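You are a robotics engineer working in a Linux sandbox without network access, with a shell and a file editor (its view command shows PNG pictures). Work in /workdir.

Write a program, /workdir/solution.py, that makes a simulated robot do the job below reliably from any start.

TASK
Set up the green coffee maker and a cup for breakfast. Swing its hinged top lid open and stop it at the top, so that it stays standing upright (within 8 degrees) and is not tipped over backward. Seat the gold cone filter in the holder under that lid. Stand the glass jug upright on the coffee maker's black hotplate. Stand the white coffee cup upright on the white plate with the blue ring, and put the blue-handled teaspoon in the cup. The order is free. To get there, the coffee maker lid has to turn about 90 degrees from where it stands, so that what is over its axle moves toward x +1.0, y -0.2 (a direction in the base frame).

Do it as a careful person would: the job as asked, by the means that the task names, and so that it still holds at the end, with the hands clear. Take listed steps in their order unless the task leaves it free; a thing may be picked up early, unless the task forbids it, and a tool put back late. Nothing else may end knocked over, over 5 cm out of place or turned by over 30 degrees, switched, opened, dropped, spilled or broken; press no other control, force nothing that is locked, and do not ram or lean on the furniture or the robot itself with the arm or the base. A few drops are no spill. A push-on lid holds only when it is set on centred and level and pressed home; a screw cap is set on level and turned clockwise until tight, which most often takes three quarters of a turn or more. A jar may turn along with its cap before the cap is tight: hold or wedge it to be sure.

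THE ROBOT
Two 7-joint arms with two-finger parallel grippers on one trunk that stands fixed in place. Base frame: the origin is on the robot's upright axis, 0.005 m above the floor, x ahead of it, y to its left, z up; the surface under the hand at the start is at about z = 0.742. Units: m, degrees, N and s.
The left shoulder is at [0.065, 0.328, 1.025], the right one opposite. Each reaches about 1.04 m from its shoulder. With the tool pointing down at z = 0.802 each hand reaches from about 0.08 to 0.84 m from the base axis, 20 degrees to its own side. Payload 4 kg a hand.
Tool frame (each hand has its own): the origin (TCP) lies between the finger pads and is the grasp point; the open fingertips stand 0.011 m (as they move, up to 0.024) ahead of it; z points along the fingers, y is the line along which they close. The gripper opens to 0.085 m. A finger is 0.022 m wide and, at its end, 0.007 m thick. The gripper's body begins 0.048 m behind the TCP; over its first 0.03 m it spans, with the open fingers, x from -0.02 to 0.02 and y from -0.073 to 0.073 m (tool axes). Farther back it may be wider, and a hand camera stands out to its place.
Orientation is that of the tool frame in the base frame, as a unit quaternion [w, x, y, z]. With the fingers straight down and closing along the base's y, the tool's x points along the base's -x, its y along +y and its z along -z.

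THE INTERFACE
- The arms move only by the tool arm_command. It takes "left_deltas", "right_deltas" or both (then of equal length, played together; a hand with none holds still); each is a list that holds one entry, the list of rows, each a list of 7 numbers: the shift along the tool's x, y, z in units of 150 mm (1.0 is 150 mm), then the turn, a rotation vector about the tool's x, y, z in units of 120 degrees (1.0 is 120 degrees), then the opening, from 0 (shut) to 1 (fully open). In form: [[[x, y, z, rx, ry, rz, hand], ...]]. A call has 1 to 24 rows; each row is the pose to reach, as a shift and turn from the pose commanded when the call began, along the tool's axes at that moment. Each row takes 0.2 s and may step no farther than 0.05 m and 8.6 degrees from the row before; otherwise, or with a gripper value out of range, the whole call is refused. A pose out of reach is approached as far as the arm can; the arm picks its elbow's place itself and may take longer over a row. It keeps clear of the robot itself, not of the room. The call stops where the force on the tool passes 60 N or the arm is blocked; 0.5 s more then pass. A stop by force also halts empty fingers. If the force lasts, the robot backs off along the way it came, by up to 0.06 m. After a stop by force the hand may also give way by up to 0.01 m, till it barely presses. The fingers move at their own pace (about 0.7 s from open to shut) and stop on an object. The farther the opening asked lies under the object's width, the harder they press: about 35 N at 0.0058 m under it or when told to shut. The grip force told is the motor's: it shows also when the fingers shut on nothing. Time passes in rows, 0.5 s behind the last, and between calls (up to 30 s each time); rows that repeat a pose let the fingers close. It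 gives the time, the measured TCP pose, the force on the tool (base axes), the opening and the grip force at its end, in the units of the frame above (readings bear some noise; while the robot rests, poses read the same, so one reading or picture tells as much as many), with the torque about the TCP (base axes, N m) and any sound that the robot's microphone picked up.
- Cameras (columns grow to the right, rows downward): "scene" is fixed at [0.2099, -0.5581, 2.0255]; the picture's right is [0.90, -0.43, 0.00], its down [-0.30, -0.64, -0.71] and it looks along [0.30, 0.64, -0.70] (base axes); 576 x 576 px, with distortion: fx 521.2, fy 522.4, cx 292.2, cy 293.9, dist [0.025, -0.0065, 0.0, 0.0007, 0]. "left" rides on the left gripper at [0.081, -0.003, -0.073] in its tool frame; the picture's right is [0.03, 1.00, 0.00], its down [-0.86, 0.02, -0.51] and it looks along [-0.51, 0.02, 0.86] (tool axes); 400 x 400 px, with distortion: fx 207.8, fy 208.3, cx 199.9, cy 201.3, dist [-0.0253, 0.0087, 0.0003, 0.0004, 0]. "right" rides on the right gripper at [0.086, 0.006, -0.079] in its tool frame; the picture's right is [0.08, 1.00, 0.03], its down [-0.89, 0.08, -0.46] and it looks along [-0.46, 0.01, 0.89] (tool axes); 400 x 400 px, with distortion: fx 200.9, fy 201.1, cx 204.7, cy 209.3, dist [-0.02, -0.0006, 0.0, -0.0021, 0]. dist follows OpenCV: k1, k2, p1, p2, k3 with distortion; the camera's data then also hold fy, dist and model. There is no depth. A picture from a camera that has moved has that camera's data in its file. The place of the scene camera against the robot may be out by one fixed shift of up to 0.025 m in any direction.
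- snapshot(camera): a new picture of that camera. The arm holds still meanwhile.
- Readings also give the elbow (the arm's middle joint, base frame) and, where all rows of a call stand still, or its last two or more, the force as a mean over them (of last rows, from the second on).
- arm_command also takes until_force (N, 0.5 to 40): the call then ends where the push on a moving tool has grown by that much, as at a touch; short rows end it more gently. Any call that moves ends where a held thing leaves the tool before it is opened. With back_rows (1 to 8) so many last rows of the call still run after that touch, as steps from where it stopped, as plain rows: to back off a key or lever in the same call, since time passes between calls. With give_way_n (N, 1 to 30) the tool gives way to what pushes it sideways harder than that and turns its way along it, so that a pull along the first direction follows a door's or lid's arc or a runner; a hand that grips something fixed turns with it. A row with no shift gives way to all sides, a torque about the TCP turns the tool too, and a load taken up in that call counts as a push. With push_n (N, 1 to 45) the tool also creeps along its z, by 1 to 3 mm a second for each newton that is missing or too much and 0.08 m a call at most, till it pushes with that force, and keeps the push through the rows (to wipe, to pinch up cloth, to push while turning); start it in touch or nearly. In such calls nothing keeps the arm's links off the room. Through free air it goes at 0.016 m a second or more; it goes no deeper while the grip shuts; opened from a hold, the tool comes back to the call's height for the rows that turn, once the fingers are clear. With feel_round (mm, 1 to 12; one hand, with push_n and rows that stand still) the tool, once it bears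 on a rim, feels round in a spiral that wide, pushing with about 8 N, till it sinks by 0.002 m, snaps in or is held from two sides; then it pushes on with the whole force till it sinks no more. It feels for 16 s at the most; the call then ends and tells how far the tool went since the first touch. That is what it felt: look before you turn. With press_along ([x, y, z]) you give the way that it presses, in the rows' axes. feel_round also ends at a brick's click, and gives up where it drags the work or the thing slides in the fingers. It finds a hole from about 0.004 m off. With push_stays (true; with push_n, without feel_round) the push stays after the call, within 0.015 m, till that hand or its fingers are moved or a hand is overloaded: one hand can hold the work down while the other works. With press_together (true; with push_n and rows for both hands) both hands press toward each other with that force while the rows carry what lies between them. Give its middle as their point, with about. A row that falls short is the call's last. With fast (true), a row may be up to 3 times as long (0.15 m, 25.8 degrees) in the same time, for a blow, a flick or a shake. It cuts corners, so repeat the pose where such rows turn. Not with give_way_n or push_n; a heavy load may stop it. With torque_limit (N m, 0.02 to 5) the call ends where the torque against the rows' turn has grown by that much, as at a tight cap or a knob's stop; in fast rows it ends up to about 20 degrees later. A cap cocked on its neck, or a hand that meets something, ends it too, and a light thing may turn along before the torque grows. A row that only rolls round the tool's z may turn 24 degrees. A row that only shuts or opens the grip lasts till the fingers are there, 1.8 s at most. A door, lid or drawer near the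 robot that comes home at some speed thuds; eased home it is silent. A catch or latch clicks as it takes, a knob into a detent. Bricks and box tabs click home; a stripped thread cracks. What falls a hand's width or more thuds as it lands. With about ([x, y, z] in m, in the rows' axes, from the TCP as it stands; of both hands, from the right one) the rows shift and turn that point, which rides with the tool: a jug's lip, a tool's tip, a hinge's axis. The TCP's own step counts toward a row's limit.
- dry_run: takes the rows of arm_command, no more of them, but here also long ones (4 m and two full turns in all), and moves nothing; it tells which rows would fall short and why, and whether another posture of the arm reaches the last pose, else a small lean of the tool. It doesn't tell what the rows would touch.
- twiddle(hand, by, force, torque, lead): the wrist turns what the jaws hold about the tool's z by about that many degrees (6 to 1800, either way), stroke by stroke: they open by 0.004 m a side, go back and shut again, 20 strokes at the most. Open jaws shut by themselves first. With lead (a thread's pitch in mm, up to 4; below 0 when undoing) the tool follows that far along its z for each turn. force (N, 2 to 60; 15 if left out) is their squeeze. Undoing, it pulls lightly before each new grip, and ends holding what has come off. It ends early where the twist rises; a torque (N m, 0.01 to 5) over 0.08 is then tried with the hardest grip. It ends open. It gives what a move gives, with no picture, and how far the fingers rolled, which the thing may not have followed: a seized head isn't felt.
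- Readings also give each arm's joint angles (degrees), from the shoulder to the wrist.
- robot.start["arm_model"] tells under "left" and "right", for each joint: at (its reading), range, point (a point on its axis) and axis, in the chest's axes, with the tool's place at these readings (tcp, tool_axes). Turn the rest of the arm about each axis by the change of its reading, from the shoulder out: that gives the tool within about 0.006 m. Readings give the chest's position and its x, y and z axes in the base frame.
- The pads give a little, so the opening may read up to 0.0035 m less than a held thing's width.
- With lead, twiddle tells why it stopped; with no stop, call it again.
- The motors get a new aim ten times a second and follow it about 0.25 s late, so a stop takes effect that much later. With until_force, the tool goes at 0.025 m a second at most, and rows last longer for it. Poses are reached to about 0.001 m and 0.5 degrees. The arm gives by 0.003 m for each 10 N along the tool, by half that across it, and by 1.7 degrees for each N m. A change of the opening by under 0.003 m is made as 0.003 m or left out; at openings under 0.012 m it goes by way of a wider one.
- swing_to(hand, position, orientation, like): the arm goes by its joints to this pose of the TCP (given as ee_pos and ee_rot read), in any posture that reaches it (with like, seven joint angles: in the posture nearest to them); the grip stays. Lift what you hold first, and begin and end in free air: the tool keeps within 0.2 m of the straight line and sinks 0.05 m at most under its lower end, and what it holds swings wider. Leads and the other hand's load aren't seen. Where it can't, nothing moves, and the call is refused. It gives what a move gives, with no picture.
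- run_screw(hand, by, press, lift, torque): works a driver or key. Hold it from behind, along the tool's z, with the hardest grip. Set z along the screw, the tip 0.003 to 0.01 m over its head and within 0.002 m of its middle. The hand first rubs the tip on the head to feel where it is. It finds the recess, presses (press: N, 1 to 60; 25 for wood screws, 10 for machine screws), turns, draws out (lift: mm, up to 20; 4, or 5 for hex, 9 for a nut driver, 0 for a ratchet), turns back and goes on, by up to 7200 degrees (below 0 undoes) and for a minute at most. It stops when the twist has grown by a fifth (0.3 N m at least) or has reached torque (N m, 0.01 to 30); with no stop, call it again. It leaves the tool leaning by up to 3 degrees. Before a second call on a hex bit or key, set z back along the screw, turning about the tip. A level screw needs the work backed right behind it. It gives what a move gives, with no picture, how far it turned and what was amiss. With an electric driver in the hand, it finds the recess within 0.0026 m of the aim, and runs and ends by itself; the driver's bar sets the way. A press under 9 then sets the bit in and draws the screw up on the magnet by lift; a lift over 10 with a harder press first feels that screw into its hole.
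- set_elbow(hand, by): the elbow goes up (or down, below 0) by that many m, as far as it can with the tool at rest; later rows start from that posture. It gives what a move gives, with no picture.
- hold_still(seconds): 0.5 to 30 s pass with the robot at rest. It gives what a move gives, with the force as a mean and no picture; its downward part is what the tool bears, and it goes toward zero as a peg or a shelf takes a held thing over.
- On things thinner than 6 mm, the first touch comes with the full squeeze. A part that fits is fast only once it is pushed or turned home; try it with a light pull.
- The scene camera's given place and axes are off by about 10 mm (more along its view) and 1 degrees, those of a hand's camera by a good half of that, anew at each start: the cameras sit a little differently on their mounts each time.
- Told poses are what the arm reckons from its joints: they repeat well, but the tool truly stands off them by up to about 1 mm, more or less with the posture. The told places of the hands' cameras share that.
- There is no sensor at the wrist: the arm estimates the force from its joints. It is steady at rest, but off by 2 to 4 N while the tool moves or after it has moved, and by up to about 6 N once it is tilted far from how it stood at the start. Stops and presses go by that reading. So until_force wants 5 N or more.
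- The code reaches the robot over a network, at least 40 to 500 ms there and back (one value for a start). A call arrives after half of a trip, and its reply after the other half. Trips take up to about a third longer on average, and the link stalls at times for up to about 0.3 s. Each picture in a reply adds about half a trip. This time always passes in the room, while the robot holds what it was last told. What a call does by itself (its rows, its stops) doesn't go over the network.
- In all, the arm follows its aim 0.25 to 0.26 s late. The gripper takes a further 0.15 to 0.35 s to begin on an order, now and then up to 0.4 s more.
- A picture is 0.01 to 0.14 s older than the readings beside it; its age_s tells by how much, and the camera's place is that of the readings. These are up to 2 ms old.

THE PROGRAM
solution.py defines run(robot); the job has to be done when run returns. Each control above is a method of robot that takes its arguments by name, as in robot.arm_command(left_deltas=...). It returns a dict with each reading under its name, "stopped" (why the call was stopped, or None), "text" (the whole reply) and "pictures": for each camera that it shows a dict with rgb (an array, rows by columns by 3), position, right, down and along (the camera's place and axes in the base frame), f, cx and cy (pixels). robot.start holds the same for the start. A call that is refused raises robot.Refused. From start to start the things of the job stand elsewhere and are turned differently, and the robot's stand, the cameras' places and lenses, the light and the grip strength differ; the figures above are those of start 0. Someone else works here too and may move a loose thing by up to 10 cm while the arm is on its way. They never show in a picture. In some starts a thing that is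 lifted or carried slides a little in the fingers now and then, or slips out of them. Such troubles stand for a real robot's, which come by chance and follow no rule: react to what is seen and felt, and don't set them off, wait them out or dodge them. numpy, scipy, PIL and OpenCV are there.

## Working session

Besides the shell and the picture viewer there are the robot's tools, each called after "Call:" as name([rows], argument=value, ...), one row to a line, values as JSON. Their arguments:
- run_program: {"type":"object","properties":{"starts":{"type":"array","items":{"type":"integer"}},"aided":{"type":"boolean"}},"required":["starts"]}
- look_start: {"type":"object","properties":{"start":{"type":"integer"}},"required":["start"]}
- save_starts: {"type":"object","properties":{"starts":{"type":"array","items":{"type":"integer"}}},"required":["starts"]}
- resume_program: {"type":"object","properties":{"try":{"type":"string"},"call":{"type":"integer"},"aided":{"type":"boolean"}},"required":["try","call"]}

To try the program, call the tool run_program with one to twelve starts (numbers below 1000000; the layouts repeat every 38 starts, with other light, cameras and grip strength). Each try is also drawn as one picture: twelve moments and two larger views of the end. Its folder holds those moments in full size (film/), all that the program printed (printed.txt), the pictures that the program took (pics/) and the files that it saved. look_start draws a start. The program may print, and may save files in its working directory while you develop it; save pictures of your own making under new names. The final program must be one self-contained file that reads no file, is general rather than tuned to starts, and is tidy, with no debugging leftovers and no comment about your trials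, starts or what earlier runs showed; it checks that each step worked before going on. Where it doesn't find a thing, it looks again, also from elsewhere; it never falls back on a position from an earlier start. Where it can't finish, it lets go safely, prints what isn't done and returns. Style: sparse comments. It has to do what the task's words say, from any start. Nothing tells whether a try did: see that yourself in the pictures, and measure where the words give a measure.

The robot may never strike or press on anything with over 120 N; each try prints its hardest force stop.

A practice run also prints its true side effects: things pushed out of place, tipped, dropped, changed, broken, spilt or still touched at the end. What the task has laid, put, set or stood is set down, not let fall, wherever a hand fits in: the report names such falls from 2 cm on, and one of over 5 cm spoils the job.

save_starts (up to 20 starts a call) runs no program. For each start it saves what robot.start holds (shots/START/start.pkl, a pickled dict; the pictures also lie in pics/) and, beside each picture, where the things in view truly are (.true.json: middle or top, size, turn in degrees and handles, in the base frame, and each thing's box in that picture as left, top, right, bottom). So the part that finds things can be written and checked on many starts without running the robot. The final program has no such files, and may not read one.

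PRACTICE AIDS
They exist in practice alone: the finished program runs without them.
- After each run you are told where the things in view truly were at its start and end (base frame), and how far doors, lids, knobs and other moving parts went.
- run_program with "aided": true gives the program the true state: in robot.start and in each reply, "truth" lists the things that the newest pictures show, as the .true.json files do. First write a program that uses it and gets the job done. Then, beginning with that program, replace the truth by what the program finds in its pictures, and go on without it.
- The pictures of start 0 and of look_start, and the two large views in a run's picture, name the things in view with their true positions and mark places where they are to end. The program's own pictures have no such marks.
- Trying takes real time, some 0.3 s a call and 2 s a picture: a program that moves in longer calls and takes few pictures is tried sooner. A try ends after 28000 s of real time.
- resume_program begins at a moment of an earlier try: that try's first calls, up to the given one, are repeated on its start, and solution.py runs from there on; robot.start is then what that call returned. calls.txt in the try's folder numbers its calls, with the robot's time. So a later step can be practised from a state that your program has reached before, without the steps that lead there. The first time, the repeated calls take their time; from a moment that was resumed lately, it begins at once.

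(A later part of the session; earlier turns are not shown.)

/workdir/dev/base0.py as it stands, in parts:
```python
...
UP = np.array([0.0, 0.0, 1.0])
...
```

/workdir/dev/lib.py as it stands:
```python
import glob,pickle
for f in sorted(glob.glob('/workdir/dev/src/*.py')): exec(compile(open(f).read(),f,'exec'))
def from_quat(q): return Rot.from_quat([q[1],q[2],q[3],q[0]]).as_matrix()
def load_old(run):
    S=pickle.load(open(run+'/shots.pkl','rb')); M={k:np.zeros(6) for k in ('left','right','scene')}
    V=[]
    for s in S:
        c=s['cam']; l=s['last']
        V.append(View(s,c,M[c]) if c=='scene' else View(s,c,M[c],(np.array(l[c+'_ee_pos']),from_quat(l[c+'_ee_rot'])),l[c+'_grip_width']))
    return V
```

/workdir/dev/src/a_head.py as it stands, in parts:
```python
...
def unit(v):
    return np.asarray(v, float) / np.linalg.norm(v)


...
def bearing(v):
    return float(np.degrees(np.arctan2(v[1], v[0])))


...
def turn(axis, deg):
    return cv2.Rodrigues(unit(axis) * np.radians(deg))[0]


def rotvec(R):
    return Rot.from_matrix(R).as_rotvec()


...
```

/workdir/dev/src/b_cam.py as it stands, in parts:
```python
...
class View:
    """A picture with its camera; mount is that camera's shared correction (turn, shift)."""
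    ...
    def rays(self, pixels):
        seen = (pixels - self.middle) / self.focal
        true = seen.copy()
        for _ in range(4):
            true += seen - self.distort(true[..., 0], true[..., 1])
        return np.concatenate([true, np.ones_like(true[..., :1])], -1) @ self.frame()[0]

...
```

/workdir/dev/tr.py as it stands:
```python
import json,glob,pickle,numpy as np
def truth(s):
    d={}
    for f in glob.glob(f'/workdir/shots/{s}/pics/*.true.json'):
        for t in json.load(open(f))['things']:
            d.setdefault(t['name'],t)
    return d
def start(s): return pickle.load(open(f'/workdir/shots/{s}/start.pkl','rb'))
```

```bash
cd /workdir/dev; cut -c1-190 ../runs/005_start3/printed.txt | head -60; cat > src/c_kin.py <<'E'


# ---------------------------------------------------------------- arm model

class Arm:
    def __init__(self, model, chest, chest_axes):
        to_base = np.array(chest_axes, float).T
        self.home = np.radians(model["at"])
        self.limits = np.radians(model["range"])
        self.points = chest + np.array(model["point"]) @ to_base.T
        self.axes = np.array([unit(to_base @ a) for a in model["axis"]])
        self.links = np.diff(np.vstack([self.points, chest + to_base @ model["tcp"]]), axis=0)
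        self.tool_axes = Rot.from_matrix(to_base @ np.array(model["tool_axes"]).T).as_matrix()

    def forward(self, q):
        """Tool pose, joint places and Jacobian."""
        R, p = np.eye(3), self.points[0]
        joints, axes = np.empty((7, 3)), np.empty((7, 3))
        for i, change in enumerate(self.axes * (q - self.home)[:, None]):
            joints[i], axes[i] = p, R @ self.axes[i]
            R = R @ cv2.Rodrigues(change)[0]
            p = p + R @ self.links[i]
        return p, R, joints, np.hstack([np.cross(axes, p - joints), axes]).T
E
cat > fitik.py <<'E'
from lib import *
from tr import start
s=start(3); A={h:Arm(s['arm_model'][h],np.array(s['chest position']),s['chest axes']) for h in HANDS}
L=pickle.load(open('../runs/005_start3/log.pkl','rb'))
np.set_printoptions(precision=1,suppress=True,linewidth=200)
for h,a,b,rep,pose in L:
    if rep: continue
    arm=A[h]; q=np.radians(a[1]); q1=np.radians(b[1])
    p0,R0,_,_=arm.forward(q); p1,R1,j1,J1=arm.forward(q1); rv=rotvec(R0.T@R1)
    for t in np.linspace(0,1,60):
        p,R,_,J=arm.forward(q)
        e=np.r_[p0+(p1-p0)*t-p,rotvec(R0@cv2.Rodrigues(rv*t)[0]@R.T)]
        q=q+np.linalg.pinv(J)@e
    n=np.linalg.svd(J1)[2][-1]; n*=np.sign(n[0])
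    print(h,(p1-pose[0])*1000,np.degrees(q1),np.degrees(q1-q),'drift %.1f'%np.degrees(n@(q1-q)),'home %.1f'%np.degrees(n@(arm.home-q1)),'mid %.1f'%np.degrees(n@(arm.limits.mean(1)-q1)), j1[3]*100)
E
python3 fitik.py
```

```text
right t 4.8 p [ 0.3597 -0.3297  1.2001] err [-0.3  0.3  0.1] [0.1 0.2 0.1] F [0.8, 0.4, 0.3] w 0.0853 0.0 q [44.2, -35.9, 32.3, 108.5, 6.5, 63.9, 18.5] None []
left t 9.7 p [0.3593 0.3299 1.2001] err [-0.7 -0.1  0.1] [0.5 0.1 0. ] F [-1.1, 1.2, 0.2] w 0.0853 0.0 q [41.0, -34.9, 31.5, 108.6, 4.4, 63.6, 21.1] None []
right t 12.5 p [ 0.5019 -0.1983  1.1271] err [-0.1 -0.5 -0.3] [-0.1  0.  -0.1] F [-3.3, 0.6, -1.2] w 0.0853 0.0 q [-50.1, -21.3, -65.0, 134.0, -17.7, -10.4, -37.6] None []
right t 15.2 p [ 0.5018 -0.1979  1.1272] err [-0.2 -0.1 -0.2] [-0.  -0.1 -0.3] F [-2.6, 0.7, -1.3] w 0.0853 0.2 q [-49.8, -21.1, -64.8, 134.0, -17.5, -10.4, -37.5] None []
right t 19.7 p [ 0.4939 -0.2621  1.2178] err [ 0.1  0.  -0.1] [-0.  -0.1 -0. ] F [-1.7, 0.6, -2.2] w 0.0853 0.1 q [-30.9, 27.8, -8.2, 74.2, 122.3, -109.0, -28.4] None []
right t 23.4 p [ 0.5618 -0.1644  1.2516] err [0.3 0.3 0.3] [-0.  0. -0.] F [-2.8, 1.7, 0.2] w 0.0853 0.1 q [-22.6, -10.3, -33.4, 114.5, 105.4, -8.9, -112.0] None []
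right t 25.2 p [ 0.4102 -0.219   1.1256] err [-0.7  0.2  0.5] [-0.   0.2 -0.1] F [-2.0, 1.7, -1.4] w 0.0853 0.0 q [-30.4, -33.3, -26.1, 137.2, 113.7, -26.9, -129.8] None []
right t 27.9 p [ 0.4105 -0.2188  1.125 ] err [-0.4  0.4 -0.1] [-0.   0.  -0.1] F [-2.2, 1.4, -1.7] w 0.0853 0.1 q [-30.6, -33.2, -26.3, 137.1, 114.0, -27.1, -130.1] None []
right t 30.8 p [ 0.496  -0.2135  1.2992] err [-0.2  0.2 -0.3] [-0.1 -0.2 -0.3] F [0.2, 1.2, -1.0] w 0.0853 0.0 q [-15.4, 26.1, 3.9, 53.9, 117.7, -117.9, -96.9] None []
right t 32.3 p [ 0.515  -0.2146  1.144 ] err [-0.9 -0.2 -0.3] [-0.1  0.3 -0.1] F [0.3, 1.1, 0.3] w 0.0853 0.1 q [-10.3, 13.2, 7.1, 93.3, 127.7, -79.3, -62.3] None []
right t 34.1 p [ 0.461  -0.2846  1.2882] err [-0.2 -0.1  0.1] [0.2 0.1 0.1] F [0.8, 2.7, -1.1] w 0.0853 0.0 q [-17.0, -12.1, 6.5, 94.4, 135.5, -71.5, -101.7] None []
right t 36.7 p [ 0.4611 -0.2844  1.2879] err [-0.1  0.1 -0.2] [0.2 0.1 0. ] F [0.6, 2.7, -1.0] w 0.0853 0.1 q [-16.9, -12.0, 6.6, 94.5, 135.4, -71.5, -101.6] None []
right t 38.7 p [ 0.4909 -0.2071  1.1903] err [ 0.4  0.2 -0.2] [-0.1 -0.1 -0.1] F [-1.3, 0.8, 0.8] w 0.0853 0.1 q [-5.4, 16.1, -1.8, 68.4, 150.6, -96.1, -100.2] None []
right t 41.0 p [ 0.3524 -0.2772  1.2612] err [-0.3 -0.6 -0.5] [-0.1  0.1  0.3] F [-0.2, 2.3, -0.4] w 0.0853 0.0 q [-16.7, -40.0, 13.3, 127.8, 122.1, -53.8, -70.5] None []
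right t 43.4 p [ 0.4211 -0.1807  1.2008] err [ 0.3  0.3 -0.3] [-0.  -0.3 -0.2] F [-0.8, 0.3, 0.3] w 0.0853 0.0 q [2.0, 2.6, 2.6, 82.9, 150.6, -89.0, -64.7] None []
right t 46.1 p [ 0.4211 -0.1811  1.2007] err [ 0.3 -0.1 -0.4] [-0.1 -0.3 -0. ] F [0.1, 0.4, 0.1] w 0.0853 0.1 q [1.9, 2.5, 2.7, 83.1, 150.5, -88.8, -64.7] None []
right t 48.5 p [ 0.4389 -0.1873  1.1363] err [-0.3  0.5 -0. ] [-0.1  0.   0.1] F [-0.1, -0.2, 2.4] w 0.0853 0.1 q [0.7, -3.3, 1.8, 103.0, 147.7, -64.7, -124.7] None []
right t 51.0 p [ 0.3844 -0.292   1.1853] err [ 0.5 -0.1 -0.4] [-0.1  0.1  0.1] F [-2.7, 0.0, 0.6] w 0.0853 0.1 q [-29.4, -35.6, -6.2, 126.8, 135.3, -46.2, -161.8] None []
right t 52.5 p [ 0.4492 -0.2937  1.2095] err [ 0.3 -0.1 -0.5] [-0.1  0.1 -0.1] F [-1.8, 1.5, -0.9] w 0.0853 0.0 q [-13.0, -10.1, 17.1, 109.6, 126.4, -69.4, -131.4] None []
right t 55.1 p [ 0.4489 -0.294   1.2094] err [-0.  -0.4 -0.6] [-0.   0.2 -0. ] F [-2.0, 1.6, -0.3] w 0.0853 0.1 q [-13.1, -10.3, 17.1, 109.8, 126.3, -69.3, -131.4] None []
right t 56.8 p [ 0.5874 -0.2241  1.256 ] err [ 1.2  0.3 -0.4] [ 0.1  0.  -0.1] F [-3.3, 0.1, 0.8] w 0.0853 0.1 q [-4.3, 9.3, 8.7, 77.6, 133.3, -71.8, -133.8] None []
right t 58.9 p [ 0.4419 -0.2624  1.2477] err [-0.1  0.4 -0.3] [-0.2  0.1 -0.3] F [0.4, -0.5, 0.1] w 0.0853 0.2 q [-3.6, 12.5, 5.8, 59.3, 154.9, -111.1, -104.2] None []
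right t 61.1 p [ 0.5814 -0.2961  1.123 ] err [ 1.  -0.6  0.4] [0.  0.3 0.3] F [-2.0, 1.5, 0.6] w 0.0853 0.0 q [-27.7, 43.7, 1.1, 74.1, 111.3, -106.3, -93.3] None []
right t 63.8 p [ 0.5806 -0.2957  1.1223] err [ 0.2 -0.2 -0.3] [-0.1  0.1  0.2] F [-2.2, 0.1, 1.1] w 0.0853 0.0 q [-27.7, 43.6, 1.2, 74.3, 111.4, -106.2, -93.1] None []
right t 66.3 p [ 0.3702 -0.2968  1.2797] err [ 0.  -0.6 -0.5] [-0.3 -0.3 -0. ] F [1.4, 1.5, 1.4] w 0.0853 0.1 q [-32.0, 3.3, 2.2, 77.5, 134.4, -114.9, -56.4] None []
right t 69.1 p [ 0.5473 -0.289   1.1675] err [ 0.8  0.3 -0.4] [0.  0.1 0. ] F [-1.7, -0.2, -0.2] w 0.0853 0.0 q [-18.4, 10.0, 2.2, 88.8, 135.3, -73.0, -129.6] None []
right t 71.4 p [ 0.3413 -0.2624  1.2301] err [ 0.4  0.1 -0.5] [ 0.1  0.  -0.2] F [-1.1, 0.0, -1.4] w 0.0853 0.1 q [-20.7, -47.6, -11.7, 123.9, 153.5, -43.3, -121.6] None []
right t 74.0 p [ 0.3413 -0.2624  1.2301] err [ 0.4  0.1 -0.5] [ 0.1  0.  -0.2] F [-1.5, 0.2, 0.1] w 0.0853 0.1 q [-20.7, -47.6, -11.7, 123.9, 153.5, -43.3, -121.5] None []
right t 75.9 p [ 0.5352 -0.232   1.2878] err [ 0.6 -0.2  0.6] [ 0.1 -0.2 -0.1] F [-2.6, 1.3, -1.9] w 0.0853 0.0 q [-28.0, -18.9, -29.9, 111.1, 149.2, -17.3, -122.2] None []
right t 78.2 p [ 0.4231 -0.2198  1.2938] err [ 0.1  0.4 -0.1] [-0.1  0.2 -0.1] F [1.8, 1.4, -0.4] w 0.0853 0.0 q [-11.2, -2.7, -5.1, 71.9, 151.7, -94.0, -103.2] None []
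right t 80.3 p [ 0.5703 -0.1921  1.1415] err [ 0.5 -0.5 -0.9] [ 0.2 -0.3  0. ] F [-0.8, -0.6, -1.1] w 0.0853 0.0 q [-8.5, 0.8, -11.9, 111.0, 130.5, -26.9, -121.9] None []
right t 83.0 p [ 0.5701 -0.1915  1.1422] err [ 0.3  0.1 -0.2] [ 0.1 -0.2 -0.1] F [-1.4, -0.8, -0.4] w 0.0853 0.0 q [-8.5, 0.8, -12.0, 111.0, 130.6, -26.8, -122.0] None []
right t 84.7 p [ 0.5486 -0.2389  1.1725] err [-0.  -0.4  0.6] [-0.2 -0.   0.1] F [-1.5, 0.2, -2.3] w 0.0853 0.1 q [-20.7, 2.3, -0.8, 117.6, 97.0, -54.8, -78.1] None []
right t 86.5 p [ 0.5894 -0.2118  1.2187] err [ 0.4 -0.1 -0.8] [ 0.  -0.1 -0.1] F [-1.8, 1.0, 0.6] w 0.0853 0.0 q [-20.8, 14.9, -2.0, 94.9, 106.2, -72.6, -46.3] None []
right t 88.8 p [ 0.4396 -0.2878  1.1276] err [-0.2 -0.4 -0.2] [-0.4  0.   0.2] F [0.3, 1.5, 1.3] w 0.0853 0.1 q [-20.3, 11.1, 5.8, 93.5, 139.5, -90.8, -93.2] None []
right t 91.4 p [ 0.4399 -0.2875  1.1275] err [ 0.1 -0.1 -0.3] [-0.3  0.   0.1] F [0.6, 1.5, 1.1] w 0.0853 0.2 q [-20.2, 11.2, 5.7, 93.4, 139.5, -90.8, -93.2] None []
right t 92.9 p [ 0.3325 -0.2114  1.1335] err [-0.2 -0.3 -0.7] [-0.1 -0.   0.2] F [1.7, 1.9, 0.3] w 0.0853 0.0 q [-13.9, -14.7, -3.0, 111.6, 146.5, -76.8, -114.1] None []
right t 97.4 p [ 0.586  -0.1789  1.2751] err [ 1.2 -1.1 -0.6] [-0.2 -0.3  0.3] F [-2.1, 0.1, 0.0] w 0.0853 0.1 q [-111.5, -38.5, -64.7, 68.8, 118.0, -87.6, -146.8] None []
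right t 99.0 p [ 0.4618 -0.2969  1.2594] err [-0.2 -0.2 -0.2] [ 0.1 -0.1  0.1] F [-0.7, 1.3, -0.4] w 0.0853 0.1 q [-111.4, -22.5, -59.2, 80.1, 127.0, -101.0, -140.6] None []
right t 101.7 p [ 0.4621 -0.2967  1.2595] err [ 0.1  0.  -0.1] [-0.  -0.2  0.1] F [-0.9, 0.6, 0.3] w 0.0853 0.0 q [-111.5, -22.6, -59.3, 79.9, 127.1, -101.0, -140.7] None []
right t 108.9 p [ 0.568  -0.2311  1.1817] err [ 0.   0.4 -0.3] [ 0.1  0.2 -0.2] F [-1.3, 0.4, 1.6] w 0.0853 0.0 q [-11.2, 34.3, -7.0, 44.8, 147.9, -108.3, -58.2] None []
right t 111.1 p [ 0.5681 -0.2739  1.2405] err [ 0.5 -0.2  0.3] [ 0.1 -0.   0. ] F [0.2, 1.1, -0.4] w 0.0853 0.1 q [-30.9, 42.3, -16.2, 52.3, 118.3, -112.3, -99.9] None []
right t 113.0 p [ 0.5624 -0.1942  1.145 ] err [ 0.   0.4 -0.4] [-0.3  0.2 -0.2] F [-1.3, 1.5, -0.1] w 0.0853 0.0 q [-28.0, 18.6, -15.6, 97.2, 117.6, -68.3, -45.5] None []
right t 115.6 p [ 0.5627 -0.1943  1.1453] err [ 0.3  0.3 -0.1] [-0.2  0.1  0.1] F [-0.5, 0.5, -0.2] w 0.0853 0.0 q [-28.0, 18.6, -15.5, 97.0, 117.7, -68.3, -45.9] None []
right t 118.5 p [ 0.437  -0.2869  1.221 ] err [ 0.2  0.5 -0.1] [-0.4  0.1  0.1] F [1.2, -0.3, -1.2] w 0.0853 0.1 q [-24.0, 0.0, -9.3, 80.9, 153.8, -89.8, -111.9] None []
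right t 121.0 p [ 0.4719 -0.1731  1.2964] err [ 0.6 -0.6 -0.3] [-0.1  0.  -0.1] F [0.0, 0.2, -0.5] w 0.0853 0.1 q [12.5, 15.1, -1.7, 43.5, 169.5, -109.7, -163.3] None []
right t 124.5 p [ 0.5942 -0.2422  1.1776] err [0.1 0.4 0.1] [ 0.  -0.1  0.1] F [-1.4, -0.1, -1.1] w 0.0853 0.0 q [8.1, -1.8, 7.5, 111.6, 129.3, -19.9, -96.8] None []
right t 127.2 p [ 0.5942 -0.2422  1.1774] err [ 0.1  0.4 -0.1] [ 0.1 -0.1 -0. ] F [-1.5, -0.3, -1.1] w 0.0853 0.0 q [8.1, -1.8, 7.5, 111.6, 129.3, -19.9, -96.8] None []
right t 129.9 p [ 0.4857 -0.2438  1.2935] err [-0.3  0.5  0.3] [-0.1 -0.1  0.1] F [-0.4, 1.3, -0.9] w 0.0853 0.1 q [-57.0, -21.8, -39.7, 89.9, 147.2, -62.7, -175.4] None []
right t 132.9 p [ 0.3781 -0.2147  1.1311] err [ 0.2 -0.4 -0.2] [ 0.   0.3 -0.1] F [0.9, 0.6, 1.6] w 0.0853 0.1 q [-33.1, -3.6, -32.0, 97.4, 157.7, -80.3, -95.0] None []
right t 135.0 p [ 0.3598 -0.3299  1.1999] err [-0.2  0.1 -0.1] [ 0.1 -0.  -0.1] F [-0.2, 3.2, -1.2] w 0.0853 0.0 q [-49.5, -21.2, -6.0, 107.3, 139.3, -82.6, -104.9] None []
left t 137.8 p [0.408  0.1424 1.2846] err [-0.6  0.7  0.3] [-0.1 -0.1 -0.1] F [0.4, 0.8, 1.2] w 0.0853 0.0 q [92.9, -43.0, 62.9, 106.7, -25.5, 46.9, 37.4] None []
left t 141.2 p [0.4078 0.1415 1.2846] err [-0.8 -0.2  0.3] [-0.1 -0.1 -0.1] F [0.0, 0.3, 1.1] w 0.0853 0.1 q [93.0, -43.0, 62.8, 106.8, -25.6, 46.8, 37.4] None []
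left t 143.5 p [0.3365 0.0209 1.2765] err [-0.1 -0.2  0.1] [-0.2 -0.1 -0.1] F [-2.1, 1.4, 1.0] w 0.0853 0.1 q [63.2, -16.6, 20.5, 95.1, -12.8, 56.6, -1.8] None []
left t 145.5 p [0.3902 0.0962 1.2487] err [-0.4  0.8  0.7] [ 0.   0.1 -0.1] F [-1.2, 0.7, -0.8] w 0.0853 0.0 q [66.9, -22.2, 25.2, 103.0, 5.5, 49.2, 28.0] None []
left t 147.5 p [0.3379 0.1746 1.1556] err [-0.4  1.   0.1] [-0.   0.3 -0.1] F [-0.4, -0.1, 2.1] w 0.0853 0.1 q [96.6, -47.8, 52.1, 112.5, 9.6, 60.0, 76.3] None []
left t 150.2 p [0.3381 0.1744 1.1559] err [-0.2  0.8  0.4] [ 0.1  0.2 -0.2] F [-0.4, -0.3, 2.1] w 0.0853 0.0 q [96.5, -47.6, 52.1, 112.4, 9.6, 60.0, 76.2] None []
left t 152.4 p [0.3461 0.2889 1.2648] err [-0.4 -0.   0.6] [ 0.   0.  -0.1] F [-1.8, 0.7, 0.3] w 0.0853 0.0 q [55.1, -52.9, 38.0, 115.7, -5.1, 48.7, 45.5] None []
left t 154.1 p [0.3882 0.2739 1.1323] err [-0.8 -0.2  0.6] [-0.3 -0.  -0. ] F [3.7, -1.8, -0.6] w 0.0853 0.0 q [92.0, -40.0, 72.6, 100.7, 2.0, 74.5, 51.6] None []
left t 157.1 p [0.4191 0.2347 1.2081] err [-0.4  0.3  0.7] [0.1 0.1 0.1] F [-3.3, -0.2, 0.1] w 0.0853 0.0 q [58.6, -42.1, 45.7, 130.7, -26.9, 19.3, 26.7] None []
right [ 0.2 -0.1  0.1] [-50.1 -21.3 -65.  134.  -17.7 -10.4 -37.6] [ 0.  -0.1  0.1 -0.   0.2  0.  -0.2] drift -0.3 home 90.5 mid 21.5 [ -4.8 -21.4 141.5]
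right [ 0.  -0.2 -0.1] [ -30.9   27.8   -8.2   74.2  122.3 -109.   -28.4] [ 0.8 -0.1  1.4  0.  -0.5 -0.5  0.3] drift 1.8 home 120.9 mid 31.8 [ 22.5 -43.5 139.7]
right [ 0.3 -0.9  0.1] [ -22.6  -10.3  -33.4  114.5  105.4   -8.9 -112. ] [-3.  -0.3 -2.2 -0.1  0.3 -1.  -0.6] drift -3.0 home 54.8 mid -43.7 [ -1.5 -30.6 143.8]
right [ 0.3 -0.2 -0. ] [ -30.4  -33.3  -26.1  137.2  113.7  -26.9 -129.8] [-0.8 -0.2 -0.2 -0.  -0.5 -0.6  0.6] drift -1.3 home 20.5 mid -62.1 [-14.4 -21.7 137.5]
right [-0.1 -0.1 -0.1] [ -15.4   26.1    3.9   53.9  117.7 -117.9  -96.9] [ 0.9 -0.   1.7 -0.  -0.8 -0.5  0.2] drift 2.1 home 109.0 mid 31.1 [ 23.7 -38.4 140.2]
right [ 0.5 -0.1 -0.3] [-10.3  13.2   7.1  93.3 127.7 -79.3 -62.3] [ 0.6 -0.   0.8  0.  -0.2 -0.1  0.1] drift 1.0 home 124.8 mid 14.7 [ 15.4 -35.3 143.4]
right [ 0.2 -0.4  0.2] [ -17.   -12.1    6.5   94.4  135.5  -71.5 -101.7] [-2.1  0.1 -1.5 -0.  -0.6 -0.4  0.5] drift -2.7 home 104.5 mid -24.0 [ -2.5 -31.  143.6]
right [0.2 0.2 0.1] [  -5.4   16.1   -1.8   68.4  150.6  -96.1 -100.2] [-0.  0. -0. -0.  0.  0. -0.] drift -0.0 home 161.2 mid 46.2 [ 17.5 -34.6 142.9]
right [-0.2  0.2 -0.1] [-16.7 -40.   13.3 127.8 122.1 -53.8 -70.5] [-0.6  0.1 -0.1 -0.  -0.3 -0.4  0.3] drift -0.8 home 71.4 mid -35.7 [-19.9 -25.8 134.8]
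right [ 0.1 -0.   0.1] [  2.    2.6   2.6  82.9 150.6 -89.  -64.7] [-0.2  0.  -0.2 -0.   0.   0.  -0. ] drift -0.3 home 128.3 mid 2.6 [  8.  -33.5 144.5]
right [0.6 0.1 0.2] [   0.7   -3.3    1.8  103.   147.7  -64.7 -124.7] [-0.1  0.  -0.1 -0.  -0.  -0.   0. ] drift -0.1 home 110.9 mid -14.8 [  3.6 -33.6 144.5]
right [-0.1 -0.  -0.2] [ -29.4  -35.6   -6.2  126.8  135.3  -46.2 -161.8] [-6.3 -0.3 -1.7 -0.1 -4.6 -3.3  5.2] drift -10.1 home -26.6 mid -101.3 [-15.6 -21.4 136.6]
right [ 0.6 -0.3 -0.2] [ -13.   -10.1   17.1  109.6  126.4  -69.4 -131.4] [ 0.5 -0.   0.4  0.   0.1  0.1 -0.1] drift 0.7 home 111.0 mid -22.8 [ -1.1 -31.9 143.9]
right [ 0.2 -0.3 -0.1] [  -4.3    9.3    8.7   77.6  133.3  -71.8 -133.8] [-0.3  0.  -0.3 -0.   0.1  0.  -0. ] drift -0.4 home 136.9 mid 22.9 [ 12.8 -34.1 144. ]
right [ 0.5 -0.1  0.1] [  -3.6   12.5    5.8   59.3  154.9 -111.1 -104.2] [ 0.6 -0.   0.9  0.  -0.2 -0.1  0.2] drift 1.1 home 152.9 mid 33.7 [ 15.1 -34.1 143.5]
right [-0.1  0.5  0.2] [ -27.7   43.7    1.1   74.1  111.3 -106.3  -93.3] [-1.1  0.  -2.  -0.1  0.9  0.9 -0.4] drift -2.7 home 87.6 mid 26.7 [ 31.5 -47.  132.9]
right [-0.   0.2 -0. ] [ -32.     3.3    2.2   77.5  134.4 -114.9  -56.4] [ 0.6 -0.   0.6  0.  -0.  -0.   0. ] drift 0.8 home 146.4 mid 22.5 [  7.8 -34.7 144.5]
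right [-0.2  0.4  0.1] [ -18.4   10.     2.2   88.8  135.3  -73.  -129.6] [ 0.7 -0.   0.9  0.  -0.2 -0.1  0.1] drift 1.2 home 151.6 mid 35.1 [ 12.8 -35.8 143.9]
right [-0.1 -0.1  0.3] [ -20.7  -47.6  -11.7  123.9  153.5  -43.3 -121.6] [-1.  -0.2  0.  -0.  -1.2 -0.5  1.4] drift -2.1 home -126.0 mid -141.1 [-23.3 -22.5 130.7]
right [ 0.3 -0.5 -0.4] [ -28.   -18.9  -29.9  111.1  149.2  -17.3 -122.2] [-0.2 -0.  -0.1 -0.  -0.4 -0.1  0.3] drift -0.6 home -131.1 mid -148.3 [ -6.6 -27.  142.2]
right [0.2 0.1 0.2] [ -11.2   -2.7   -5.1   71.9  151.7  -94.  -103.2] [ 3.5 -0.1  3.2  0.1  0.2  0.1 -0.2] drift 4.7 home 128.6 mid 2.3 [  3.9 -33.1 144.5]
right [ 0.3 -0.3  0.6] [  -8.5    0.8  -11.9  111.   130.5  -26.9 -121.9] [ 0.  0.  0. -0. -0.  0.  0.] drift 0.1 home 145.5 mid 19.3 [  6.4 -33.6 144.5]
right [ 0.  -0.2  0.1] [-20.7   2.3  -0.8 117.6  97.  -54.8 -78.1] [ 0.2 -0.   0.2  0.  -0.  -0.  -0. ] drift 0.3 home 135.5 mid 14.0 [  7.4 -34.1 144.5]
right [-0.1 -0.3 -0.3] [-20.8  14.9  -2.   94.9 106.2 -72.6 -46.3] [ 0.2 -0.   0.2  0.  -0.  -0.1  0. ] drift 0.3 home 115.9 mid 18.6 [ 15.9 -37.3 143.1]
right [-0.1 -0.4  0.1] [-20.3  11.1   5.8  93.5 139.5 -90.8 -93.2] [ 0.3 -0.   0.4  0.  -0.1 -0.1  0.1] drift 0.6 home 143.8 mid 24.6 [ 13.5 -36.3 143.7]
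right [ 0.   0.1 -0.1] [ -13.9  -14.7   -3.   111.6  146.5  -76.8 -114.1] [ 0.8 -0.   0.5  0.   0.2  0.1 -0.2] drift 1.0 home 90.7 mid -26.0 [ -4.5 -30.9 143.2]
right [-0.1  0.3 -0. ] [-111.5  -38.5  -64.7   68.8  118.   -87.6 -146.8] [-107.8  -47.   -33.2   -0.7  -80.8  -21.4   49.7] drift -92.3 home -33.6 mid -57.4 [ 14.9  -7.9 135. ]
right [ 0.  -0.1 -0.4] [-111.4  -22.5  -59.2   80.1  127.  -101.  -140.6] [ 0.1  0.1 -0.  -0.   0.1  0.1 -0.1] drift 0.2 home 58.6 mid -1.8 [ 11.3 -17.2 141.1]
right [-0.6  0.3  0. ] [ -11.2   34.3   -7.    44.8  147.9 -108.3  -58.2] [160.2  74.2 118.8   1.   35.4  16.9 -14.9] drift 121.7 home 159.8 mid 74.9 [ 29.1 -38.1 137.3]
right [-0.1  0.2  0.1] [ -30.9   42.3  -16.2   52.3  118.3 -112.3  -99.9] [-2.   0.5 -4.9 -0.1  2.8  1.7 -0.9] drift -6.3 home 126.0 mid 65.3 [ 29.9 -47.9 133.7]
right [-0.  -0.  -0.6] [-28.   18.6 -15.6  97.2 117.6 -68.3 -45.5] [ 0.9 -0.1  1.2  0.  -0.3 -0.3  0.2] drift 1.5 home 141.5 mid 43.1 [ 17.4 -39.7 142.4]
right [-0.1  0.2  0.1] [ -24.     0.    -9.3   80.9  153.8  -89.8 -111.9] [ 1.2 -0.   1.2  0.  -0.  -0.   0. ] drift 1.6 home 149.9 mid 23.9 [  5.7 -33.4 144.5]
right [ 0.1  0.2 -0.1] [  12.5   15.1   -1.7   43.5  169.5 -109.7 -163.3] [10.  -1.  18.   0.5 -6.8 -0.5  3.9] drift 22.0 home 183.2 mid 70.6 [ 16.8 -31.1 143.1]
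right [ 0.3 -0.4 -0.1] [  8.1  -1.8   7.5 111.6 129.3 -19.9 -96.8] [-0.1  0.  -0.1 -0.  -0.3 -0.1  0.3] drift -0.2 home 98.9 mid -25.4 [  4.9 -33.7 144.5]
right [ 0.5 -0.2  0.1] [ -57.   -21.8  -39.7   89.9  147.2  -62.7 -175.4] [-41.7  -7.4 -19.7  -0.5 -26.1  -7.   22.1] drift -56.7 home -12.9 mid -83.9 [ -3.3 -19.9 141.4]
right [-0.1  0.2  0.1] [-33.1  -3.6 -32.   97.4 157.7 -80.3 -95. ] [-2.9 -0.  -2.6 -0.1 -0.2 -0.1  0.3] drift -3.9 home 155.7 mid 33.6 [  3.2 -31.9 144.4]
left [ 0.7  0.5 -0.2] [ 92.9 -43.   62.9 106.7 -25.5  46.9  37.4] [-0.1  0.1  0.1 -0.  -0.3  0.1  0.3] drift -0.5 home -35.1 mid 23.5 [  8.3  61.2 133.6]
left [-0.2 -0.1 -0. ] [ 63.2 -16.6  20.5  95.1 -12.8  56.6  -1.8] [-1.9  0.2 -1.1 -0.  -1.1  0.2  0.9] drift -2.7 home 20.2 mid -48.6 [  1.2  43.8 142.9]
left [ 0.3 -0.   0.2] [ 66.9 -22.2  25.2 103.    5.5  49.2  28. ] [ 0.8 -0.2  0.4  0.   0.6  0.  -0.6] drift 1.3 home 3.0 mid -45.1 [  0.4  47.6 141.5]
left [-0.6  0.1 -0.2] [ 96.6 -47.8  52.1 112.5   9.6  60.   76.3] [-0.7  0.6  0.4  0.  -1.1 -0.2  1.2] drift -1.9 home -28.4 mid -2.6 [ 10.3  63.5 131.1]
left [-0.2  0.3 -0.6] [ 55.1 -52.9  38.  115.7  -5.1  48.7  45.5] [-0.  0.  0. -0. -0.  0.  0.] drift -0.1 home -30.2 mid 8.3 [-12.5  60.7 128.2]
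left [ 0.5  0.8 -0.1] [ 92.  -40.   72.6 100.7   2.   74.5  51.6] [ 0.2 -0.3 -0.2 -0.   0.4  0.  -0.4] drift 0.7 home -36.4 mid 16.8 [  7.9  59.5 135.1]
left [-0.   0.2  0.1] [ 58.6 -42.1  45.7 130.7 -26.9  19.3  26.7] [ 0. -0. -0. -0.  0. -0. -0.] drift 0.0 home -38.3 mid 21.8 [ -7.9  57.2 134. ]
left [ 0.1  0.3 -0.1] [ 33.8 -37.4  21.6 120.8 -16.3  32.2  10.2] [ 2.8 -0.7  0.5  0.   4.2 -0.8 -4.2] drift 6.6 home -25.2 mid 1.0 [-14.8  47.6 136. ]
left [ 0.  -0.1  0.5] [-18.4 -27.3 -38.2 101.6 -10.   59.1 -49.8] [-0.3 -0.1 -0.1 -0.  -0.2  0.   0.2] drift -0.4 home 0.6 mid 4.2 [-12.9  27.5 139.7]
left [0.4 0.5 0.1] [ 92.6 -73.3  56.2 119.6  22.   48.2  74.4] [-0.3  0.4  0.4 -0.  -0.7 -0.2  0.8] drift -1.2 home -38.3 mid -1.2 [  8.6  73.1 115.1]
left [-0.5 -0.3 -0.4] [128.9 -42.1  65.6  70.4   8.6  88.4  64.6] [-0.1  0.2  0.3 -0.  -0.4 -0.   0.3] drift -0.6 home -31.8 mid 5.2 [ 24.2  54.1 134.1]
left [ 0.1 -0.1  0.5] [113.2 -27.   63.7  76.5  10.4  83.6  48. ] [-0.2  0.1  0.1  0.  -0.2 -0.   0.2] drift -0.4 home -34.4 mid -28.4 [ 14.1  49.7 140.2]
left [-0.1  0.4 -0.9] [ 54.5  -2.4 -14.4  99.6  43.9  64.7 -80.3] [-12.    0.2 -11.3  -0.3  -0.6  -0.5   0.6] drift -16.5 home 88.5 mid -36.3 [  5.3  34.9 144.5]
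left [ 0.   0.4 -0.1] [123.1 -79.8  44.4 109.5  36.1  71.7  48. ] [ 1.6 -1.5 -2.  -0.   2.2  1.7 -2.6] drift 4.8 home -69.3 mid -64.2 [ 29.2  67.2 110.4]
left [ 0.2  0.3 -0.5] [114.2 -66.2  49.  115.9  44.5  59.4  30.3] [-0.4  0.4  0.4  0.  -0.5 -0.5  0.6] drift -1.1 home -63.7 mid -76.2 [ 22.4  67.6 119.9]
left [-0.5  0.1 -0.5] [ 90.2 -24.4  42.1  75.4  21.3  95.8 -13.4] [ 0.2 -0.1  0.  -0.   0.1  0.  -0.1] drift 0.2 home -49.6 mid -101.8 [  6.8  50.  141. ]
left [-0.5 -0.2 -0.3] [ 38.5 -22.5 -13.6 119.7  50.5  40.8 -85.2] [-16.7  -0.8  -9.3  -0.3  -7.5  -6.9   7.2] drift -22.7 home 6.4 mid -83.2 [ -6.4  43.6 141.3]
left [0.1 0.3 0.7] [ 78.4 -69.2  28.9 129.2  38.2  40.9 -41.2] [-0.7  0.3  0.4  0.  -1.  -0.6  1.1] drift -1.8 home -100.9 mid -93.8 [ -1.3  71.6 117.7]
left [ 0.   0.3 -0.4] [122.8 -44.1  53.6 106.7  37.4  62.6 -17.4] [ 0.3 -0.2 -0.1 -0.   0.4  0.2 -0.4] drift 0.7 home -85.2 mid -103.9 [ 22.3  56.9 133. ]
left [-0.   0.1  0.2] [162.8 -13.4  96.3  78.3  35.9  87.4 -29.3] [-0.6 -1.3 -2.8  0.   1.8  1.  -1.5] drift -4.0 home 33.1 mid -23.5 [ 15.1  34.5 143.5]
left [ 0.4  0.4 -0.2] [131.4 -37.2  61.1  90.3  36.3  91.1   8. ] [-0.3  0.3  0.3  0.  -0.4 -0.3  0.4] drift -0.8 home -77.7 mid -93.9 [ 23.2  51.2 136.3]
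left [-0.2 -0.1  0.2] [ 98.9 -22.3  37.1  93.4  38.2  84.7 -45.2] [-0.1  0.  -0.  -0.  -0.1 -0.   0.1] drift -0.1 home -48.5 mid -141.5 [  9.1  48.3 141.5]
left [0.3 1.  0. ] [ 91.9 -46.3  12.5 106.   55.9  88.3 -35.3] [ 0.2 -0.  -0.  -0.   0.1  0.1 -0.1] drift 0.2 home -60.7 mid -144.3 [  7.6  63.3 131.6]
left [ 0.7  0.5 -0.6] [137.9 -47.6  45.8  85.   32.4  88.5 -10.4] [-0.1  0.1  0.1 -0.  -0.1 -0.1  0.1] drift -0.3 home -96.0 mid -107.9 [ 29.3  53.1 131.2]
left [-0.1  0.1  0.2] [111.7 -20.9  58.1  86.9  26.5  85.7 -63.1] [-0.2  0.1  0.  -0.  -0.1 -0.1  0.1] drift -0.3 home -88.1 mid -140.2 [ 12.1  46.2 142. ]
left [ 0.1  0.3 -0.5] [110.9  -9.9  36.   83.9  45.   82.5 -69.3] [-1.1  0.2 -0.8 -0.  -0.3 -0.2  0.2] drift -1.4 home -15.2 mid -139.9 [  9.1  39.2 144. ]
left [ 0.4 -0.3  0.2] [125.9 -44.   42.   82.   34.6 107.2  -8.8] [-1.1  0.7  0.7  0.  -0.9 -0.8  1.2] drift -2.2 home -102.0 mid -118.7 [ 23.5  56.  133. ]
left [-0.1 -0.1 -0.7] [  55.4  -29.1    4.   145.    97.9   24.4 -127.6] [-24.6   2.3 -10.2  -0.3   4.4 -16.5  -2.8] drift -31.6 home 155.0 mid -16.5 [ -5.2  50.1 139.3]
left [-0.2  0.7 -0.3] [ 36.4 -17.1  51.8 111.  132.8 -65.1 -77.1] [ -69.5   49.9   17.1    0.3   83.4 -131.2  -83.7] drift -44.4 home 11.1 mid -95.6 [ -3.1  40.7 142.8]
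left [-0.1  0.1 -0.2] [ -22.2   19.4   -3.5   71.3  124.2 -117.3 -104.8] [-39.1  -6.8 -65.4  -1.5  17.4  20.3 -11.8] drift -81.1 home 138.3 mid 32.1 [ 18.7  38.8 142.2]
left [ 0.1  1.  -0.5] [  27.2    2.9  -11.2   78.5  175.3  -79.2 -134.8] [11.6 -0.5 12.6  0.3 -1.1 -0.1  0.9] drift 17.2 home 134.3 mid 6.1 [  8.   32.6 144.5]
left [-0.6  0.5 -0.1] [ 17.8   9.5 -10.2  77.6 151.2 -94.4 -77.1] [ 0.1 -0.   0.2  0.  -0.  -0.   0. ] drift 0.2 home 145.5 mid 19.9 [ 12.7  31.5 144. ]
left [ 0.1  0.1 -0.1] [ -14.4   -0.6   15.1   97.7  111.2 -108.5  -75.9] [-0.1  0.  -0.1 -0.  -0.   0.  -0. ] drift -0.2 home 124.9 mid -1.2 [  5.6  33.5 144.5]
left [-0.4  0.5 -0.7] [ -32.7   24.9  -23.3   56.   136.9 -117.5 -102.8] [-20.6   1.7 -38.   -1.   13.2   8.6  -8.5] drift -46.7 home 182.0 mid 78.3 [ 20.4  43.  140.7]
left [-0.3 -0.2 -0.5] [ -43.   -32.1  -40.1   92.9  140.9  -70.5 -151.4] [ 1.1  0.5 -0.1 -0.   1.   0.7 -0.9] drift 2.0 home -47.0 mid -86.1 [-11.1  18.  137.9]
left [-0.3  0.   0.1] [-29.2   1.3 -12.4  94.8 144.9 -87.6 -81.4] [ 1. -0.  1.  0. -0. -0.  0.] drift 1.4 home 157.4 mid 32.0 [  6.4  33.9 144.5]
```

```bash
cd /workdir/dev; python3 -c "
from lib import *
from tr import *
np.set_printoptions(precision=3,suppress=True)
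V=pickle.load(open('V4.pkl','rb')); W=load_old('../runs/003_start0')
def tri(*a):
    A=np.zeros((3,3));b=np.zeros(3)
    for o,r in a:
        r=unit(r); M=np.eye(3)-np.outer(r,r); A+=M; b+=M@o
    return np.linalg.solve(A,b)
def ray(v,p): return v.place,v.rays(np.array(p,float))
print('hood',tri(ray(V[8],(190,40)),ray(V[16],(213,80))))
def kf(i):
    t=truth(i); a=np.array(t['hob minus key']['centre']); b=np.array(t['tap spout']['pivot']); yaw=bearing(a-b)-106.9-5
    return a,turn(UP,yaw),yaw
def kray(i,p):
    v=View(start(i)['pictures']['scene'],'s',np.zeros(6)); a,R,_=kf(i); a0,R0,_=kf(0); o,r=ray(v,p)
    return a0+R0@R.T@(o-a),R0@R.T@r
print('shelf',tri(kray(12,(358,152)),kray(4,(371,113)),kray(26,(365,459)),kray(18,(467,346))),tri(kray(12,(283,132)),kray(4,(273,88)),ray(W[5],(41,128))),tri(kray(12,(431,137)),kray(4,(449,78)),ray(W[5],(141,135))))
print('post',tri(kray(23,(62,492)),kray(18,(52,558))),tri(kray(23,(22,200)),kray(12,(540,320))))
for i in range(0,38,2):
  try:
    a,R,yaw=kf(i);a0,R0,_=kf(0); t=truth(i); print(i,round(yaw,1),a,a0+R0@R.T@(t['coffee maker hotplate']['top']-a),round(t['coffee maker hotplate']['yaw']+90-yaw,1))
  except KeyError: pass
"
```

```text
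hood [0.539 0.618 1.542]Traceback (most recent call last):
  File "<string>", line 19, in <module>
    print('shelf',tri(kray(12,(358,152)),kray(4,(371,113)),kray(26,(365,459)),kray(18,(467,346))),tri(kray(12,(283,132)),kray(4,(273,88)),ray(W[5],(41,128))),tri(kray(12,(431,137)),kray(4,(449,78)),ray(W[5],(141,135))))
                                                           ~~~~^^^^^^^^^^^^^^
  File "<string>", line 17, in kray
    v=View(start(i)['pictures']['scene'],'s',np.zeros(6)); a,R,_=kf(i); a0,R0,_=kf(0); o,r=ray(v,p)
                                                                 ~~^^^
  File "<string>", line 14, in kf
    t=truth(i); a=np.array(t['hob minus key']['centre']); b=np.array(t['tap spout']['pivot']); yaw=bearing(a-b)-106.9-5
                                                                     ~^^^^^^^^^^^^^
KeyError: 'tap spout'
```

```bash
cd /workdir/dev; python3 -c "
from lib import *
from tr import *
np.set_printoptions(precision=3,suppress=True)
V=pickle.load(open('V4.pkl','rb')); W=load_old('../runs/003_start0')
def tri(*a):
    A=np.zeros((3,3));b=np.zeros(3)
    for o,r in a:
        r=unit(r); M=np.eye(3)-np.outer(r,r); A+=M; b+=M@o
    return np.linalg.solve(A,b)
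def ray(v,p): return v.place,v.rays(np.array(p,float))
def sv(i): return View(start(i)['pictures']['scene'],'s',np.zeros(6))
def kray(i,p,v=None):
    t=truth(i)['coffee maker hotplate']; R=turn(UP,t['yaw']+90); o,r=ray(v or sv(i),p)
    return R.T@(o-t['top'])+UP*.03,R.T@r
print('hood',tri(kray(0,(190,40),V[8]),kray(0,(213,80)),kray(23,(235,72)),kray(12,(80,175)),kray(4,(200,305))))
print('shelf',tri(kray(12,(358,152)),kray(4,(371,113)),kray(26,(365,459)),kray(18,(467,346))),tri(kray(12,(283,132)),kray(4,(273,88)),kray(0,(41,128),W[5])),tri(kray(12,(431,137)),kray(4,(449,78)),kray(0,(141,135),W[5])))
print('post',tri(ray(sv(23),(62,492)),ray(sv(18),(52,558)),ray(W[9],(35,90))),tri(ray(sv(23),(22,200)),ray(sv(12),(540,320))))
"
```

```text
hood [-0.168  0.273  0.712]
shelf [ 0.072 -0.492  0.594] [ 0.311 -0.425  0.593] [ 0.042 -0.693  0.612]
post [-0.037 -0.008  0.777] [-0.018  0.043  1.559]
```

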